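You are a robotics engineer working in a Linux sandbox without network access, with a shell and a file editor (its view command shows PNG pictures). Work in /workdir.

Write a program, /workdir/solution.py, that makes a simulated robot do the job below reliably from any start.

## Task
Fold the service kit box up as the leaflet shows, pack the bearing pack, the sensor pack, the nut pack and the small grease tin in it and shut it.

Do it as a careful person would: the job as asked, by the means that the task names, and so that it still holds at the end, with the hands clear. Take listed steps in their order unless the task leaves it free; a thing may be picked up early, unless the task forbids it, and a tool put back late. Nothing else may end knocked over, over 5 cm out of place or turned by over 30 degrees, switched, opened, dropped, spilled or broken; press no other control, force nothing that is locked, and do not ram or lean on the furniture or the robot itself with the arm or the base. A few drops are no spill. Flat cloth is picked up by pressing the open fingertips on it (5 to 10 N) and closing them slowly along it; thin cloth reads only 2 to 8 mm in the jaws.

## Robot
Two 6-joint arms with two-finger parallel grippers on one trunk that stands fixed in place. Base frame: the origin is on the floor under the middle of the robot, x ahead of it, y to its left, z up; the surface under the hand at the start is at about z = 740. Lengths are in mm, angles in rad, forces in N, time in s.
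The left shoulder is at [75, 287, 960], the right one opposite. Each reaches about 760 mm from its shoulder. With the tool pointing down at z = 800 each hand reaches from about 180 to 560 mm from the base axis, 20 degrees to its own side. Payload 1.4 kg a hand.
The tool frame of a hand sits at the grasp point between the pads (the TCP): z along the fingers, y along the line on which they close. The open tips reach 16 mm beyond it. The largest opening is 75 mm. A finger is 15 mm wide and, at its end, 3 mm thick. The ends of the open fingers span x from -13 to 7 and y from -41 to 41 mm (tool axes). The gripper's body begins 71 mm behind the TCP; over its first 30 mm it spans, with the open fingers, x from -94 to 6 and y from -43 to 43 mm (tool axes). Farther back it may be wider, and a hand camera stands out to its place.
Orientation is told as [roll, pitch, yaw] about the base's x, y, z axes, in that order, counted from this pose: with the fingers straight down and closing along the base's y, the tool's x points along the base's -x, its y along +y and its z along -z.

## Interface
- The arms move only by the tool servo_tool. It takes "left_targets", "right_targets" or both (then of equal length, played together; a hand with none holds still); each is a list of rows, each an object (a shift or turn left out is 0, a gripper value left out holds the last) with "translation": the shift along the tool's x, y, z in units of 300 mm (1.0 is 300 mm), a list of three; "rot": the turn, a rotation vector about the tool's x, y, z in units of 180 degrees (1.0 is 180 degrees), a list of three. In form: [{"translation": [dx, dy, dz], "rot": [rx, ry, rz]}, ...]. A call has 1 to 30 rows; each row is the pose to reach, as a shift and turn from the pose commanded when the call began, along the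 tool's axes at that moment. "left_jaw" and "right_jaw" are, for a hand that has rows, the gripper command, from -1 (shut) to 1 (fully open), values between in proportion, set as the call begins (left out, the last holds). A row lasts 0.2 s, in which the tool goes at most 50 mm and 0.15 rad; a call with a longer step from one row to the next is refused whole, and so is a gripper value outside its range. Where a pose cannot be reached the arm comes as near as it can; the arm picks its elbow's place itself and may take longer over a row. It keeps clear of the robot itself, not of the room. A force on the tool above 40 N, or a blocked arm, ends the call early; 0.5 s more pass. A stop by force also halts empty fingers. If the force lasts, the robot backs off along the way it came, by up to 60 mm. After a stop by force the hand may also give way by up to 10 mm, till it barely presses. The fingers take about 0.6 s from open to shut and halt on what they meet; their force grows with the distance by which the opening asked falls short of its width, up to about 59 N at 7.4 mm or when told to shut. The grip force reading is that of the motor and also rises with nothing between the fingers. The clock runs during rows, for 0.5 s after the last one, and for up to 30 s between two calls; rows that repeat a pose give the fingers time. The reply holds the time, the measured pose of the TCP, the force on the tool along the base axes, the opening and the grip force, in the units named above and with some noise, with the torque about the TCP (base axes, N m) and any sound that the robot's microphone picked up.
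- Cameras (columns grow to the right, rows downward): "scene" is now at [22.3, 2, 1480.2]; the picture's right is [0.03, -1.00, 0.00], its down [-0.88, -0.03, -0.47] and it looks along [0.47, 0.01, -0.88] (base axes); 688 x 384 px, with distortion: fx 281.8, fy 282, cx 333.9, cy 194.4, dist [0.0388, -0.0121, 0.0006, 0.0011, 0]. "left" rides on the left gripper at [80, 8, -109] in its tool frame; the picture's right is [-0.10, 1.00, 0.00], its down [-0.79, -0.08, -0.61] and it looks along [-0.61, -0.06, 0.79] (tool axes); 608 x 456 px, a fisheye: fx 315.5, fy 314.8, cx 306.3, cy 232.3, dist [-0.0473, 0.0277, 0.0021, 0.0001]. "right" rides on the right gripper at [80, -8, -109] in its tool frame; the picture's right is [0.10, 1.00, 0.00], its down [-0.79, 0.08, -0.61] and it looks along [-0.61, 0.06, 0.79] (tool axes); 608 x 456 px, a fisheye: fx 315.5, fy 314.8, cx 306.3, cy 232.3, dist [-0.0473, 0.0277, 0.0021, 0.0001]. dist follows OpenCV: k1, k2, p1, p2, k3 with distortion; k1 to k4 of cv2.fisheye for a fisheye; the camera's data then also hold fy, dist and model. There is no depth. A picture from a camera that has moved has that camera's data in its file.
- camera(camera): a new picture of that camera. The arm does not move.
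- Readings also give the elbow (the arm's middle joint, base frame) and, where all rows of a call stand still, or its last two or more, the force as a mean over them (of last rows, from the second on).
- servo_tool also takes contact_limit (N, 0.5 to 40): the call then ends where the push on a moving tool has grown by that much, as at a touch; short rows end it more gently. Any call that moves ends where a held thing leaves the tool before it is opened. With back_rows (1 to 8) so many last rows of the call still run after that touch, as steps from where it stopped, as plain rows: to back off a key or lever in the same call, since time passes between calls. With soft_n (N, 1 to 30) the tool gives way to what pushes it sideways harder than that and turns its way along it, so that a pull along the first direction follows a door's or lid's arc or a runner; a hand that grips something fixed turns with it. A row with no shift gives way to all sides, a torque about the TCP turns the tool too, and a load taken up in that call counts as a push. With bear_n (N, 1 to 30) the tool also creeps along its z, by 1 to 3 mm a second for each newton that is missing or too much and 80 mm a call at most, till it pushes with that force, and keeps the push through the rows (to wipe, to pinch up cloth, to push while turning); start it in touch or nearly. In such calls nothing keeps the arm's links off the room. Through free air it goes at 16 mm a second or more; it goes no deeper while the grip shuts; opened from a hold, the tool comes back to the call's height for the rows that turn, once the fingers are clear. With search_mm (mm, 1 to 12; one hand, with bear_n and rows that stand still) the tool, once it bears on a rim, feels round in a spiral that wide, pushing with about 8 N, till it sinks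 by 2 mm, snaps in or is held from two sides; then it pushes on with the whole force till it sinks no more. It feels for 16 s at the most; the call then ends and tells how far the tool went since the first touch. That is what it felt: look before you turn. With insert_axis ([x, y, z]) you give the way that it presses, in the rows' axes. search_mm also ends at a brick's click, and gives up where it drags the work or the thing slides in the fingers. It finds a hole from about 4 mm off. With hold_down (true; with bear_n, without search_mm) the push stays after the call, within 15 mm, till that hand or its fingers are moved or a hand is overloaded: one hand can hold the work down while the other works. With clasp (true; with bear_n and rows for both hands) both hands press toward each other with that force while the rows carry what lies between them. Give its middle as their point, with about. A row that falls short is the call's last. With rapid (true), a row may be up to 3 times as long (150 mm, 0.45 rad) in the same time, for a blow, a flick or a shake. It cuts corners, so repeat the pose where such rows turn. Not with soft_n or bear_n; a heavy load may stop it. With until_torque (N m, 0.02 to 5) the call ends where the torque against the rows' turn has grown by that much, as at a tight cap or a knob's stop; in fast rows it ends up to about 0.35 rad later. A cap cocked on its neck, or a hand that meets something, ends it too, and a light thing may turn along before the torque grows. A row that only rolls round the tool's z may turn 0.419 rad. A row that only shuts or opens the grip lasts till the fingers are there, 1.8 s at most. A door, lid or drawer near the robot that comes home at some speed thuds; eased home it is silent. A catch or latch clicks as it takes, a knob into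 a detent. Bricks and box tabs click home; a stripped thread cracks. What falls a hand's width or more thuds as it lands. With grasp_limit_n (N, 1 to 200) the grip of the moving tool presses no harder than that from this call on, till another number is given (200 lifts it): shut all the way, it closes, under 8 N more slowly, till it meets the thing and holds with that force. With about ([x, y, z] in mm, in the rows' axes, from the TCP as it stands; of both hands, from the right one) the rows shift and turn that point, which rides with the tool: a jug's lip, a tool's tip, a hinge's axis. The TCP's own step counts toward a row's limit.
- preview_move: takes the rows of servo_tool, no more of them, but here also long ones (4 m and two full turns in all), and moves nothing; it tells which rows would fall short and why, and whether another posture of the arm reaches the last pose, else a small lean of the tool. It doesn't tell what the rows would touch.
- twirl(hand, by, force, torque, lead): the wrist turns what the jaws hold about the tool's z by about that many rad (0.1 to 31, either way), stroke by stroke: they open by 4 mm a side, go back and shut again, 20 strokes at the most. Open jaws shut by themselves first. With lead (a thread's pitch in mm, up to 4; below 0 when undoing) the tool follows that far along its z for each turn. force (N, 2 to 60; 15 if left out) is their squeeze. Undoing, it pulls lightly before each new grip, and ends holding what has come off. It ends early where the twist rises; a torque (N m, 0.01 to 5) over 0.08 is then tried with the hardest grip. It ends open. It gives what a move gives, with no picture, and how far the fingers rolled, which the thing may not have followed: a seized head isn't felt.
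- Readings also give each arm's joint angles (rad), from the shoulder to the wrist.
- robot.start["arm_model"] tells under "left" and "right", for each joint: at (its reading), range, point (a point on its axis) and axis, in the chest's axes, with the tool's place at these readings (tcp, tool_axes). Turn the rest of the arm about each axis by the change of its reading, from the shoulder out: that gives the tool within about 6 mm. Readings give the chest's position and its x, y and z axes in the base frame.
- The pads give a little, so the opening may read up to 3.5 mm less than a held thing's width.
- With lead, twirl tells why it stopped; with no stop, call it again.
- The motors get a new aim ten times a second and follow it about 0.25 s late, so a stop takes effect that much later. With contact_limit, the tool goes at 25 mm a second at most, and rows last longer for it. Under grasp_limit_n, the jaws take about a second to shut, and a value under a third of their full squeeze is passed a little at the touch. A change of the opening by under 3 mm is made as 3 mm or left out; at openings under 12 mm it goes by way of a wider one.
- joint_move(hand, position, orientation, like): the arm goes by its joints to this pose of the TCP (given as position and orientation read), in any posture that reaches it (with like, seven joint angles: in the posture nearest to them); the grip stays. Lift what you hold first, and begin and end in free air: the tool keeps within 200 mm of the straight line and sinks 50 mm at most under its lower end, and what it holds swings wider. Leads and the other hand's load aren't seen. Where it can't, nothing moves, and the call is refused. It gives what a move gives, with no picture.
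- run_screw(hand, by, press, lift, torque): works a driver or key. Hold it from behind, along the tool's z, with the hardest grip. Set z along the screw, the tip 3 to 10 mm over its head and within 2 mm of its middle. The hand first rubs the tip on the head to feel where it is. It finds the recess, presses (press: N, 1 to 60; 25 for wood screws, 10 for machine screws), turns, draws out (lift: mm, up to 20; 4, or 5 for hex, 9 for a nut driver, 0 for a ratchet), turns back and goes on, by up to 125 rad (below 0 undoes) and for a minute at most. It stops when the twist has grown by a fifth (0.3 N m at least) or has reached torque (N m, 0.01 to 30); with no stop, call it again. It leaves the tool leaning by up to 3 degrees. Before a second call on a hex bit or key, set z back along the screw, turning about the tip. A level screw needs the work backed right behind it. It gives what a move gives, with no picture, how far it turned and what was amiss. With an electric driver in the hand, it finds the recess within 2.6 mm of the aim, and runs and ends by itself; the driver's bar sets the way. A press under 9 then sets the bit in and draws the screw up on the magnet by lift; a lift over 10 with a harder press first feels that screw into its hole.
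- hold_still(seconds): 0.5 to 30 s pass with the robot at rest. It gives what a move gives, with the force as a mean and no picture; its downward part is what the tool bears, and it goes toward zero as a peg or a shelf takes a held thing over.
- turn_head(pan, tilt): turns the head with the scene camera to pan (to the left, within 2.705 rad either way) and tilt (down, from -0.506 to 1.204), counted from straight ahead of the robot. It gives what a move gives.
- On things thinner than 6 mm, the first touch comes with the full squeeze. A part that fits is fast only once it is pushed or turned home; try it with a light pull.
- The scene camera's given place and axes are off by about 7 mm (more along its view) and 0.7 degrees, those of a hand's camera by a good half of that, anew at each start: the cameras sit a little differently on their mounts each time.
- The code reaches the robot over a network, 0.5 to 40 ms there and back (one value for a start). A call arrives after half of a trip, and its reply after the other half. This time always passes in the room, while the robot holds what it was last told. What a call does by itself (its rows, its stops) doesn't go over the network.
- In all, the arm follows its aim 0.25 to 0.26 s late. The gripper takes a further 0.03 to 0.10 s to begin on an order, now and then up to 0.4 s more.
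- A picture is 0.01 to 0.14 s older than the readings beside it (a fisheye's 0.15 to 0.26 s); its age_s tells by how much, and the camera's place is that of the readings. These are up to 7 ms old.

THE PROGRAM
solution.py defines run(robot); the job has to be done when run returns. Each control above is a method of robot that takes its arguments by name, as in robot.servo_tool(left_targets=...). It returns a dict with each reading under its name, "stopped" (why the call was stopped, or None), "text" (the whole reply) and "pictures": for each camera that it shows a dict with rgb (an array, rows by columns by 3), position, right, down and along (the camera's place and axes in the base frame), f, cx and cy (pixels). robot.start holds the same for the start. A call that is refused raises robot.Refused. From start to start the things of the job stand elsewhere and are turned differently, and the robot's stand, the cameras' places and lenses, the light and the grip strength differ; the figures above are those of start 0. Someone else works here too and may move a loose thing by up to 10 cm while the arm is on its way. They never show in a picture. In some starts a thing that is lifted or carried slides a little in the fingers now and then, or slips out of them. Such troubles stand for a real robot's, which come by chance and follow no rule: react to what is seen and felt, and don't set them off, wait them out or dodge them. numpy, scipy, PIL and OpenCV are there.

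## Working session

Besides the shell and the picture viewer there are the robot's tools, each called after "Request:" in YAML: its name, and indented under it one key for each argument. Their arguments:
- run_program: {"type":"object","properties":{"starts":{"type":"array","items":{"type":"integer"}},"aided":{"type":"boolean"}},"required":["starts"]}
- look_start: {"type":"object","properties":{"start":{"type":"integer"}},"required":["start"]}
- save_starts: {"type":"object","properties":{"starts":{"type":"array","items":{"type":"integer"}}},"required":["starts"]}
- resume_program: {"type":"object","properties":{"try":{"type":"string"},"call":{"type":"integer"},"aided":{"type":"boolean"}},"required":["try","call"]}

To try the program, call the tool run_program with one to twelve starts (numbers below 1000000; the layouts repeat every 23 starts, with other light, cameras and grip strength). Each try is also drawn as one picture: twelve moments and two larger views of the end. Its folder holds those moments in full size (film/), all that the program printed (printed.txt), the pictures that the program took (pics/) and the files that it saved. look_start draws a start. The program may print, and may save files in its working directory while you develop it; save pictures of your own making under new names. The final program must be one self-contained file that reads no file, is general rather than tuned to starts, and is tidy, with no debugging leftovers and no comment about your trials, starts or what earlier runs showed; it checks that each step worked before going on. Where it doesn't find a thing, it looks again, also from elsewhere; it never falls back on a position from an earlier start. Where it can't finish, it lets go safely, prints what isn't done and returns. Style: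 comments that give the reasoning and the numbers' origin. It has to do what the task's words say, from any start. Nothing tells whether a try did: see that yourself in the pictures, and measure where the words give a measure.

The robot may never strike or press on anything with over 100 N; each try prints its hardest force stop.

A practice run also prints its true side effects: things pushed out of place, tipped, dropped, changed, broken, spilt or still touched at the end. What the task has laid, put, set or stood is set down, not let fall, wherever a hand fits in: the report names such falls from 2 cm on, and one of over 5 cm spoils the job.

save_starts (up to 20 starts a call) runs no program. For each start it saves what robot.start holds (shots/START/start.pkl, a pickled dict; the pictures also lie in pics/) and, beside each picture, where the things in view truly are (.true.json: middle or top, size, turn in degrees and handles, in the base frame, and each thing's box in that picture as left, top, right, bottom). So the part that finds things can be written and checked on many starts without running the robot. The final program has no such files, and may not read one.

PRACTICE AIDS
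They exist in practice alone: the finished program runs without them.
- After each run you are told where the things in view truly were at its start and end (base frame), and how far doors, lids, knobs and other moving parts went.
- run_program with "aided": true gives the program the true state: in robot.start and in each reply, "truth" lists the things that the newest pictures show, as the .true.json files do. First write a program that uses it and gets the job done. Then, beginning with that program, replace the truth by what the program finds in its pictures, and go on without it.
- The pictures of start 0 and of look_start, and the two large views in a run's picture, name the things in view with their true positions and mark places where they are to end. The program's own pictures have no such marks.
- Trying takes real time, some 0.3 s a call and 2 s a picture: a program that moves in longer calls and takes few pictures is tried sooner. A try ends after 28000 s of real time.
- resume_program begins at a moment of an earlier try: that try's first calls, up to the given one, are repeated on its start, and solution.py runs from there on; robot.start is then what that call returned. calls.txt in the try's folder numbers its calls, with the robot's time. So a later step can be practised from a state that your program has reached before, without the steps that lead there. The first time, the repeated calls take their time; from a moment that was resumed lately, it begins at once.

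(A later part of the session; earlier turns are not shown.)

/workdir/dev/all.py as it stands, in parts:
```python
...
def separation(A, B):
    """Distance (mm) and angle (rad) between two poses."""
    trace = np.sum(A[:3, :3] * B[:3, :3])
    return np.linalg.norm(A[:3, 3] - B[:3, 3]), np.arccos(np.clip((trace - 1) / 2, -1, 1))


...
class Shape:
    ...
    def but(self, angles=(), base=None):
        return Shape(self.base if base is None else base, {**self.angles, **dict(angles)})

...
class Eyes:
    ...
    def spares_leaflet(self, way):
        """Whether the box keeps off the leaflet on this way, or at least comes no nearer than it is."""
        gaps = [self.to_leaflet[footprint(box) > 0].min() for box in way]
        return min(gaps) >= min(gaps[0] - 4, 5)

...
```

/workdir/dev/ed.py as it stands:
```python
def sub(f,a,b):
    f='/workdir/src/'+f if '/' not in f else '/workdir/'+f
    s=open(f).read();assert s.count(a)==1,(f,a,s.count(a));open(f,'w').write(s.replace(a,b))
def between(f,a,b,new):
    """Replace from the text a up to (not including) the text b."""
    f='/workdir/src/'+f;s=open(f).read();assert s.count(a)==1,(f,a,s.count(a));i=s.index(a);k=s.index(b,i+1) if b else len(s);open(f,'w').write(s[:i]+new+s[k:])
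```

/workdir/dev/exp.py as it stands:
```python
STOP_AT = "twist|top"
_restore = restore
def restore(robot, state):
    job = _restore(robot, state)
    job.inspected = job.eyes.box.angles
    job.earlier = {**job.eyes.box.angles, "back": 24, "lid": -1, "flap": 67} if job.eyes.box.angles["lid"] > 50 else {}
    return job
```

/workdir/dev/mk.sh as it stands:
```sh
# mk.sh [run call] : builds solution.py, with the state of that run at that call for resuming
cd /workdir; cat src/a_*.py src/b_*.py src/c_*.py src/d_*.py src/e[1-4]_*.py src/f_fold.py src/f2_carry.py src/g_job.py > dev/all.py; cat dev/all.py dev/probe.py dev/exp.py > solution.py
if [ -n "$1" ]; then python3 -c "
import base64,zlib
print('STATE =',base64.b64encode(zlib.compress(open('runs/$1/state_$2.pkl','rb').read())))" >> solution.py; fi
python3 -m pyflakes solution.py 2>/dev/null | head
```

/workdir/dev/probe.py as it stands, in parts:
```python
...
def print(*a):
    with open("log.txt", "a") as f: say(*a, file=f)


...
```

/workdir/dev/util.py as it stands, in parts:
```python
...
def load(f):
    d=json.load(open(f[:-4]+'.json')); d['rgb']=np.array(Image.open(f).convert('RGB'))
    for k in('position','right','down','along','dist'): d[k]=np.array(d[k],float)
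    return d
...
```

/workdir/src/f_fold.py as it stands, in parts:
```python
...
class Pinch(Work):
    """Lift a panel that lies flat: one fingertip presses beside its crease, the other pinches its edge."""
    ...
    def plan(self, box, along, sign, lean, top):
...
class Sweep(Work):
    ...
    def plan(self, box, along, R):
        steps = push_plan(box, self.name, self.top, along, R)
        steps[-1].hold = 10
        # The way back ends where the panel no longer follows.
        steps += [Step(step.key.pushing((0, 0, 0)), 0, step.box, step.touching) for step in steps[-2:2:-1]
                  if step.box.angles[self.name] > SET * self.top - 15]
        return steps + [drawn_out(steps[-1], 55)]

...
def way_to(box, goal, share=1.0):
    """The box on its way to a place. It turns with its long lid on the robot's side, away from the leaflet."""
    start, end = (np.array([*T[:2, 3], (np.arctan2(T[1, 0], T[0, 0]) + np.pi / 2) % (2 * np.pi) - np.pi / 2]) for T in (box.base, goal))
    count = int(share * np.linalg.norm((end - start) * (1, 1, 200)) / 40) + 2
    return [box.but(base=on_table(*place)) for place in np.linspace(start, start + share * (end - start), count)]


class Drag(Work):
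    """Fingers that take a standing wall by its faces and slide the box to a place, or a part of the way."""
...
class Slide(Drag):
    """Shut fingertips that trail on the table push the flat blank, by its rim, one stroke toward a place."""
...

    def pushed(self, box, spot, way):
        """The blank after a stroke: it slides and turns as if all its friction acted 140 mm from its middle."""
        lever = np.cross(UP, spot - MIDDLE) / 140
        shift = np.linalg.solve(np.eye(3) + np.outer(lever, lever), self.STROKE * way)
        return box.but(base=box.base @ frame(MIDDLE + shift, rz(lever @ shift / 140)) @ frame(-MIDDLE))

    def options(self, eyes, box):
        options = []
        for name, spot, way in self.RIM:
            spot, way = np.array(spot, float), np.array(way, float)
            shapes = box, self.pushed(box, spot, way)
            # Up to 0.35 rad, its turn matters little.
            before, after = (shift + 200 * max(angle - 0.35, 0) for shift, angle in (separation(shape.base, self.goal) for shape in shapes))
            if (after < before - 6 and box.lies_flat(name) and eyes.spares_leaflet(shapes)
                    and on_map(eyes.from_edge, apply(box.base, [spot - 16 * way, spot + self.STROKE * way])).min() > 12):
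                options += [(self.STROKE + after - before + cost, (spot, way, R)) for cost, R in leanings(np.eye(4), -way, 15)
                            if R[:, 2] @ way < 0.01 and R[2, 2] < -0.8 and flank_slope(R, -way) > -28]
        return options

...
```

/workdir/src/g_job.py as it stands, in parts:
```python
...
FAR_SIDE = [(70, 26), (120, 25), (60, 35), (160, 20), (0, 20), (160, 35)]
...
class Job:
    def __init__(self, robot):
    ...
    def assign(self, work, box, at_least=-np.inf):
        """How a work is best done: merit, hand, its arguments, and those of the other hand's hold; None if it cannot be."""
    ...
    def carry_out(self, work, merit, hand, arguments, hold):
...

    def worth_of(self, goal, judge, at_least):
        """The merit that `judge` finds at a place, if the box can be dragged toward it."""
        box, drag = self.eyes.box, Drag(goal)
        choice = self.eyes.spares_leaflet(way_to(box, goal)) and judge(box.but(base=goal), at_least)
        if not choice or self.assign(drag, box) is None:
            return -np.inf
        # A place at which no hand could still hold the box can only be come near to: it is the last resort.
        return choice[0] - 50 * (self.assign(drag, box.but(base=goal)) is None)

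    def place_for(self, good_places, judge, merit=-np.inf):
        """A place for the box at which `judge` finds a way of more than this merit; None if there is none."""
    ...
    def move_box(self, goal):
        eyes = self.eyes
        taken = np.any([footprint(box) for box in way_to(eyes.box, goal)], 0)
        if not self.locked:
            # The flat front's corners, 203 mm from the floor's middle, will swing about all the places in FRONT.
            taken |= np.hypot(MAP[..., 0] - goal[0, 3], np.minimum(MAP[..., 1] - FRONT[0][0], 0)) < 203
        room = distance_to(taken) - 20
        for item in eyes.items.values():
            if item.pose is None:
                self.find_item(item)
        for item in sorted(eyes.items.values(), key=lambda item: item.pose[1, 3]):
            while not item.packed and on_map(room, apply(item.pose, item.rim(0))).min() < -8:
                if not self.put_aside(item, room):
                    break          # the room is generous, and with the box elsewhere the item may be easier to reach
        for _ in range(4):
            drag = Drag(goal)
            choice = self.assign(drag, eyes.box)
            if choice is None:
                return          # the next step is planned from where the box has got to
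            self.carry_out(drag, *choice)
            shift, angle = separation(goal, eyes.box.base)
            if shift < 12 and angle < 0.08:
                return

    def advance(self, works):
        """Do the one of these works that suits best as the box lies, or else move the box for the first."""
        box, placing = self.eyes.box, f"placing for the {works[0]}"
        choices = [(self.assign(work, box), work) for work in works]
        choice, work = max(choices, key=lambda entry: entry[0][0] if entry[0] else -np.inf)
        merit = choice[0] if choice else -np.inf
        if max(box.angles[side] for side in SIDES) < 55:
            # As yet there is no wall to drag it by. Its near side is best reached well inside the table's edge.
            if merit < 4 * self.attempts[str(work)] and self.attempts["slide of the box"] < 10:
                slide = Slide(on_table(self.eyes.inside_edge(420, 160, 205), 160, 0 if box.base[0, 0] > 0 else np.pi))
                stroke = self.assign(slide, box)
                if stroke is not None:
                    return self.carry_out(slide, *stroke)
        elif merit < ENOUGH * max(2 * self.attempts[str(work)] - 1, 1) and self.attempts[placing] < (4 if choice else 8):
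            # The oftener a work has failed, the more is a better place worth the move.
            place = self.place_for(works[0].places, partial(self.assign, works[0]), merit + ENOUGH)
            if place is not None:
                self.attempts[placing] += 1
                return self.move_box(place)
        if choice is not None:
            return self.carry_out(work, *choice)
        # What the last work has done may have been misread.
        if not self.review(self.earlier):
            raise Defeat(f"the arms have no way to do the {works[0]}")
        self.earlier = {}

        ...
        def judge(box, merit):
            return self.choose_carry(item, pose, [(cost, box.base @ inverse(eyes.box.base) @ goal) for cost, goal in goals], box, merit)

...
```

```bash
cd /workdir/dev; cat > _e.py <<'E'
from ed import *
sub('f_fold.py','''    def pushed(self, box, spot, way):''','''    def __init__(self, goal, slack=0.0):
        super().__init__(goal)
        self.slack = slack          # by how much (rad) the blank may stay turned

    def pushed(self, box, spot, way):''')
sub('f_fold.py','''            # Up to 0.35 rad, its turn matters little.
            before, after = (shift + 200 * max(angle - 0.35, 0) for''','''            before, after = (shift + 200 * max(angle - self.slack, 0) for''')
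sub('g_job.py','''    def worth_of(self, goal, judge, at_least):
        """The merit that `judge` finds at a place, if the box can be dragged toward it."""
        box, drag = self.eyes.box, Drag(goal)
        choice = self.eyes.spares_leaflet(way_to(box, goal)) and judge(box.but(base=goal), at_least)
        if not choice or self.assign(drag, box) is None:
            return -np.inf
        # A place at which no hand could still hold the box can only be come near to: it is the last resort.
        return choice[0] - 50 * (self.assign(drag, box.but(base=goal)) is None)
''','''    def shift_toward(self, goal):
        """The work that takes the box toward a place, and how it is done. Where no hand can hold a wall, the rim is pushed."""
        for work in (Drag(goal), Slide(goal)):
            choice = self.assign(work, self.eyes.box)
            if choice is not None:
                return (work, *choice)
        return None

    def worth_of(self, goal, judge, at_least):
        """The merit that `judge` finds at a place, if the box can be moved toward it."""
        there = self.eyes.box.but(base=goal)
        choice = self.eyes.spares_leaflet(way_to(self.eyes.box, goal)) and judge(there, at_least)
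        shift = choice and self.shift_toward(goal)
        if not shift:
            return -np.inf
        # Pushing is slow and inexact, and a place at which no hand could still hold the box is the last resort.
        return choice[0] - 20 * isinstance(shift[0], Slide) - 50 * (self.assign(Drag(goal), there) is None)
''')
sub('g_job.py','''            drag = Drag(goal)
            choice = self.assign(drag, eyes.box)
            if choice is None:
                return          # the next step is planned from where the box has got to
            self.carry_out(drag, *choice)
            shift, angle = separation(goal, eyes.box.base)
            if shift < 12 and angle < 0.08:''','''            shift = self.shift_toward(goal)
            if shift is None:
                return          # the next step is planned from where the box has got to
            self.carry_out(*shift)
            distance, angle = separation(goal, eyes.box.base)
            if distance < 12 and angle < 0.08:''')
sub('g_job.py','''160, 0 if box.base[0, 0] > 0 else np.pi))''','''160, 0 if box.base[0, 0] > 0 else np.pi), 0.35)''')
E
python3 _e.py; cd ..; sh dev/mk.sh; cd dev; cat > _w.py <<'E'
from why import *
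import time
j=load('134_start167',174)
box=j.eyes.box
w=Pinch('side-',FAR_SIDE)
t=time.time()
p=j.place_for(w.places,partial(j.assign,w))
print(p,time.time()-t)
s=j.shift_toward(p);print(s)
later=s[0].plan(box,*s[3])[-1].box.base
print(later[:2,3],np.degrees(np.arctan2(later[1,0],later[0,0])))
print(j.assign(Drag(p),box.but(base=later)), j.assign(w,box.but(base=later)))
E
time python3 _w.py; head -3 ../runs/134_start167/calls.txt; tail -2 ../runs/134_start167/calls.txt | cut -c1-200
```

```text
[[  0.9  -0.4   0.  405. ]
 [  0.4   0.9   0.   70. ]
 [  0.    0.    1.  740. ]
 [  0.    0.    0.    1. ]] 1.0232319831848145
(<off.Slide object at 0x7f8944c8b250>, np.float64(46.593548539118416), 'right', (array([ -88., -160.,    0.]), array([1., 0., 0.]), array([[-0. , -1. , -0.3],
       [-1. ,  0. ,  0. ],
       [ 0. ,  0.3, -1. ]])), None)
[393.1  78.2] 5.8413472476649675
None (np.float64(15.56521665179607), 'left', (np.float64(46.848000000000006), -1, -15, 38), None)
1 4.0 s servo_tool
2 6.7 s servo_tool
3 7.8 s turn_head
173 317.0 s camera
174 317.2 s camera
real	0m2.585s
user	0m2.727s
sys	0m0.036s
```

```bash
cd /workdir; echo 'STOP_AT = "twist|top"' > dev/exp.py; sh dev/mk.sh 134_start167 174
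```

```text
(no output)
```

Request:
resume_program:
  try: "134_start167"
  call: 174
  aided: true

```text
start 167: the program ran to its end; ended at 317 s after 0 calls; force stops 0; side effects: none; picture: runs/135_start167/film.png
truly, at the start (base frame, mm): service kit box middle [352.0, 119.0, 741.0], turned -23.0 degrees; bearing pack middle [320.0, -295.0, 749.0], turned -26.0 degrees; service kit box inside top [353.0, 120.0, 743.0], turned -23.0 degrees; sensor pack middle [506.0, -277.0, 749.0], turned -168.0 degrees; nut pack middle [530.0, -92.0, 749.0], turned 151.0 degrees; small grease tin middle [407.0, -209.0, 749.0], turned -59.0 degrees; service kit box front wall middle [312.0, 24.0, 741.0], turned to -0.0 degrees (shut 90.0, open 0.0); service kit box wall top middle [301.0, -2.0, 741.0], turned to -0.0 degrees (shut 90.0, open 0.0); service kit box left front ear middle [204.0, 70.0, 741.0], turned to -0.0 degrees (shut 90.0, open 0.0); service kit box inner wall middle [289.0, -28.0, 741.0], turned to -0.0 degrees (shut 90.0, open 0.0); service kit box left side middle [244.0, 165.0, 741.0], turned to 0.0 degrees (shut 90.0, open 0.0); service kit box right front ear middle [419.0, -22.0, 741.0], turned to -0.0 degrees (shut 90.0, open 0.0); service kit box right side middle [460.0, 73.0, 741.0], turned to 0.0 degrees (shut 90.0, open 0.0); service kit box back wall middle [392.0, 213.0, 741.0], turned to -0.0 degrees (shut 90.0, open 0.0); service kit box left back ear middle [284.0, 258.0, 741.0], turned to 0.0 degrees (shut 90.0, open 0.0); service kit box right back ear middle [500.0, 166.0, 741.0], turned to 0.0 degrees (shut 90.0, open 0.0)
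truly, at the end (base frame, mm): service kit box middle [379.0, 73.0, 742.0], turned 0.0 degrees; bearing pack middle [320.0, -295.0, 749.0], turned -26.0 degrees; service kit box inside top [379.0, 75.0, 743.0], turned 0.0 degrees; sensor pack middle [506.0, -277.0, 749.0], turned -168.0 degrees; nut pack middle [564.0, -215.0, 749.0], turned -180.0 degrees; small grease tin middle [405.0, -293.0, 749.0], turned 137.0 degrees; service kit box back wall middle [379.0, 176.0, 742.0], turned to -0.3 degrees (shut 90.0, open 0.0); service kit box left back ear middle [262.0, 174.0, 742.0], turned to 0.4 degrees (shut 90.0, open 0.0); service kit box lid middle [378.0, 273.0, 741.0], turned to 0.2 degrees (shut 90.0, open 0.0); service kit box left lid wing middle [272.0, 275.0, 742.0], turned to 0.2 degrees (shut 90.0, open 0.0); service kit box right back ear middle [476.0, 176.0, 767.0], turned to -1.1 degrees (shut 90.0, open 0.0); service kit box left side middle [262.0, 73.0, 742.0], turned to 0.2 degrees (shut 90.0, open 0.0); service kit box right lid wing middle [485.0, 277.0, 742.0], turned to 0.0 degrees (shut 90.0, open 0.0); service kit box right side middle [476.0, 74.0, 767.0], turned to 78.8 degrees (shut 90.0, open 0.0); service kit box lid flap middle [378.0, 365.0, 742.0], turned to 0.0 degrees (shut 90.0, open 0.0); service kit box inner wall middle [381.0, -86.0, 742.0], turned to -0.0 degrees (shut 90.0, open 0.0)
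truly, parts that move: service kit box front wall turns from 90 (shut) to 0 (open) degrees: -0 at the start, -0 to 0.2 on the way, 0.2 at the end; service kit box wall top turns from 90 (shut) to 0 (open) degrees: -0 at the start, -0 to -0 on the way, -0 at the end; service kit box left front ear turns from 90 (shut) to 0 (open) degrees: -0 at the start, -0 to 0.2 on the way, 0.2 at the end; service kit box inner wall turns from 90 (shut) to 0 (open) degrees: -0 at the start, -0 to -0 on the way, -0 at the end; service kit box left side turns from 90 (shut) to 0 (open) degrees: 0 at the start, 0 to 0.2 on the way, 0.2 at the end; service kit box right front ear turns from 90 (shut) to 0 (open) degrees: -0 at the start, -1.1 to -0 on the way, -1.1 at the end; service kit box right side turns from 90 (shut) to 0 (open) degrees: 0 at the start, 0 to 82.3 on the way, 78.8 at the end; service kit box back wall turns from 90 (shut) to 0 (open) degrees: -0 at the start, -0.4 to 0.4 on the way, -0.3 at the end
FAILED AttributeError("'Job' object has no attribute 'inspected'") Traceback (most recent call last):
  File "solution.py", line 2916, in run
    job.run(); say("DONE")
    ~~~~~~~^^
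  File "solution.py", line 2791, in run
    if not self.next_step():
           ~~~~~~~~~~~~~~^^
  File "solution.py", line 2762, in next_step
    elif self.review(self.inspected):
                     ^^^^^^^^^^^^^^
AttributeError: 'Job' object has no attribute 'inspected'. Did you mean: 'inspect'?

end call 174 317s real 0s cpu 0s
```

```bash
cd /workdir; cat > dev/exp.py <<'E'
STOP_AT = "twist|top"
_restore = restore
def restore(robot, state):
    job = _restore(robot, state)
    job.inspected, job.earlier = job.eyes.box.angles, {}
    return job
E
sh dev/mk.sh 134_start167 174
```

```text
(no output)
```

Request:
resume_program:
  try: "134_start167"
  call: 174
  aided: true

```text
start 167: the program ran to its end; ended at 550 s after 150 calls; force stops 0; side effects: none; picture: runs/136_start167/film.png
truly, at the start (base frame, mm): service kit box middle [352.0, 119.0, 741.0], turned -23.0 degrees; bearing pack middle [320.0, -295.0, 749.0], turned -26.0 degrees; service kit box inside top [353.0, 120.0, 743.0], turned -23.0 degrees; sensor pack middle [506.0, -277.0, 749.0], turned -168.0 degrees; nut pack middle [530.0, -92.0, 749.0], turned 151.0 degrees; small grease tin middle [407.0, -209.0, 749.0], turned -59.0 degrees; service kit box front wall middle [312.0, 24.0, 741.0], turned to -0.0 degrees (shut 90.0, open 0.0); service kit box wall top middle [301.0, -2.0, 741.0], turned to -0.0 degrees (shut 90.0, open 0.0); service kit box left front ear middle [204.0, 70.0, 741.0], turned to -0.0 degrees (shut 90.0, open 0.0); service kit box inner wall middle [289.0, -28.0, 741.0], turned to -0.0 degrees (shut 90.0, open 0.0); service kit box left side middle [244.0, 165.0, 741.0], turned to 0.0 degrees (shut 90.0, open 0.0); service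 kit box right front ear middle [419.0, -22.0, 741.0], turned to -0.0 degrees (shut 90.0, open 0.0); service kit box right side middle [460.0, 73.0, 741.0], turned to 0.0 degrees (shut 90.0, open 0.0); service kit box back wall middle [392.0, 213.0, 741.0], turned to -0.0 degrees (shut 90.0, open 0.0); service kit box left back ear middle [284.0, 258.0, 741.0], turned to 0.0 degrees (shut 90.0, open 0.0); service kit box right back ear middle [500.0, 166.0, 741.0], turned to 0.0 degrees (shut 90.0, open 0.0)
truly, at the end (base frame, mm): service kit box middle [404.0, 75.0, 742.0], turned 20.0 degrees; bearing pack middle [320.0, -295.0, 749.0], turned -26.0 degrees; service kit box inside top [404.0, 77.0, 743.0], turned 20.0 degrees; sensor pack middle [506.0, -277.0, 749.0], turned -168.0 degrees; nut pack middle [564.0, -215.0, 749.0], turned -180.0 degrees; small grease tin middle [405.0, -293.0, 749.0], turned 137.0 degrees; service kit box left side middle [315.0, 44.0, 767.0], turned to 83.8 degrees (shut 90.0, open 0.0); service kit box left front ear middle [349.0, -53.0, 767.0], turned to -0.8 degrees (shut 90.0, open 0.0); service kit box inner wall middle [458.0, -75.0, 742.0], turned to 0.2 degrees (shut 90.0, open 0.0); service kit box wall top middle [448.0, -48.0, 742.0], turned to -0.2 degrees (shut 90.0, open 0.0); service kit box front wall middle [438.0, -21.0, 742.0], turned to -0.0 degrees (shut 90.0, open 0.0); service kit box left back ear middle [281.0, 139.0, 767.0], turned to -0.8 degrees (shut 90.0, open 0.0); service kit box right front ear middle [530.0, 11.0, 766.0], turned to -1.1 degrees (shut 90.0, open 0.0); service kit box back wall middle [370.0, 172.0, 741.0], turned to 0.0 degrees (shut 90.0, open 0.0); service kit box right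 side middle [495.0, 108.0, 767.0], turned to 78.8 degrees (shut 90.0, open 0.0); service kit box right back ear middle [462.0, 204.0, 766.0], turned to -1.1 degrees (shut 90.0, open 0.0)
truly, parts that move: service kit box front wall turns from 90 (shut) to 0 (open) degrees: -0 at the start, -0.9 to 0.2 on the way, -0 at the end; service kit box wall top turns from 90 (shut) to 0 (open) degrees: -0 at the start, -0.2 to 0.3 on the way, -0.2 at the end; service kit box left front ear turns from 90 (shut) to 0 (open) degrees: -0 at the start, -10.3 to 0.2 on the way, -0.8 at the end; service kit box inner wall turns from 90 (shut) to 0 (open) degrees: -0 at the start, -0 to 0.6 on the way, 0.2 at the end; service kit box left side turns from 90 (shut) to 0 (open) degrees: 0 at the start, 0 to 141.1 on the way, 83.8 at the end; service kit box right front ear turns from 90 (shut) to 0 (open) degrees: -0 at the start, -1.1 to -0 on the way, -1.1 at the end; service kit box right side turns from 90 (shut) to 0 (open) degrees: 0 at the start, 0 to 78.8 on the way, 78.8 at the end; service kit box back wall turns from 90 (shut) to 0 (open) degrees: -0 at the start, -0.3 to -0 on the way, 0 at the end
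FAILED Defeat('stop here') 
end call 324 550s real 215s cpu 22s
```

```bash
cd /workdir; grep "^==" runs/136_start167/log.txt | cut -c1-160; cp dev/exp.py dev/exp_resume.py; echo "STOP_AT = None" > dev/exp.py; cp -r src keep/src_137; cd dev; python3 final.py | grep -v "UNUSED local"; cd ..; cp solution.py keep/solution_137.py; wc solution.py; grep -n "DEV\|truth\|open(" solution.py | head
```

```text
== slide of the box: right 47 [[-88.0, -160.0, 0.0], [1.0, 0.0, 0.0], [-0.3, 0.0, -1.0]] None call 174
== slide of the box: right 31 [[-88.0, -160.0, 0.0], [1.0, 0.0, 0.0], [-0.3, 0.0, -1.0]] None call 190
== slide of the box: left 37 [[76.0, 292.0, 0.0], [-1.0, 0.0, 0.0], [0.3, 0.0, -1.0]] None call 206
== slide of the box: left 29 [[76.0, 292.0, 0.0], [-1.0, 0.0, 0.0], [0.3, 0.0, -1.0]] None call 225
== pinch of the side-: left 21 [0, -1, 0, 33] None call 245
== pinch of the side-: left 18 [0, -1, 0, 33] None call 267
== sweep of the side-: left 16 [47, [0.0, 0.0, -1.0]] (-50, -158) call 289
unused: []
lines 2789 longest 159 trailing ws 0 triple blank 0
  2789  19552 149219 solution.py
```

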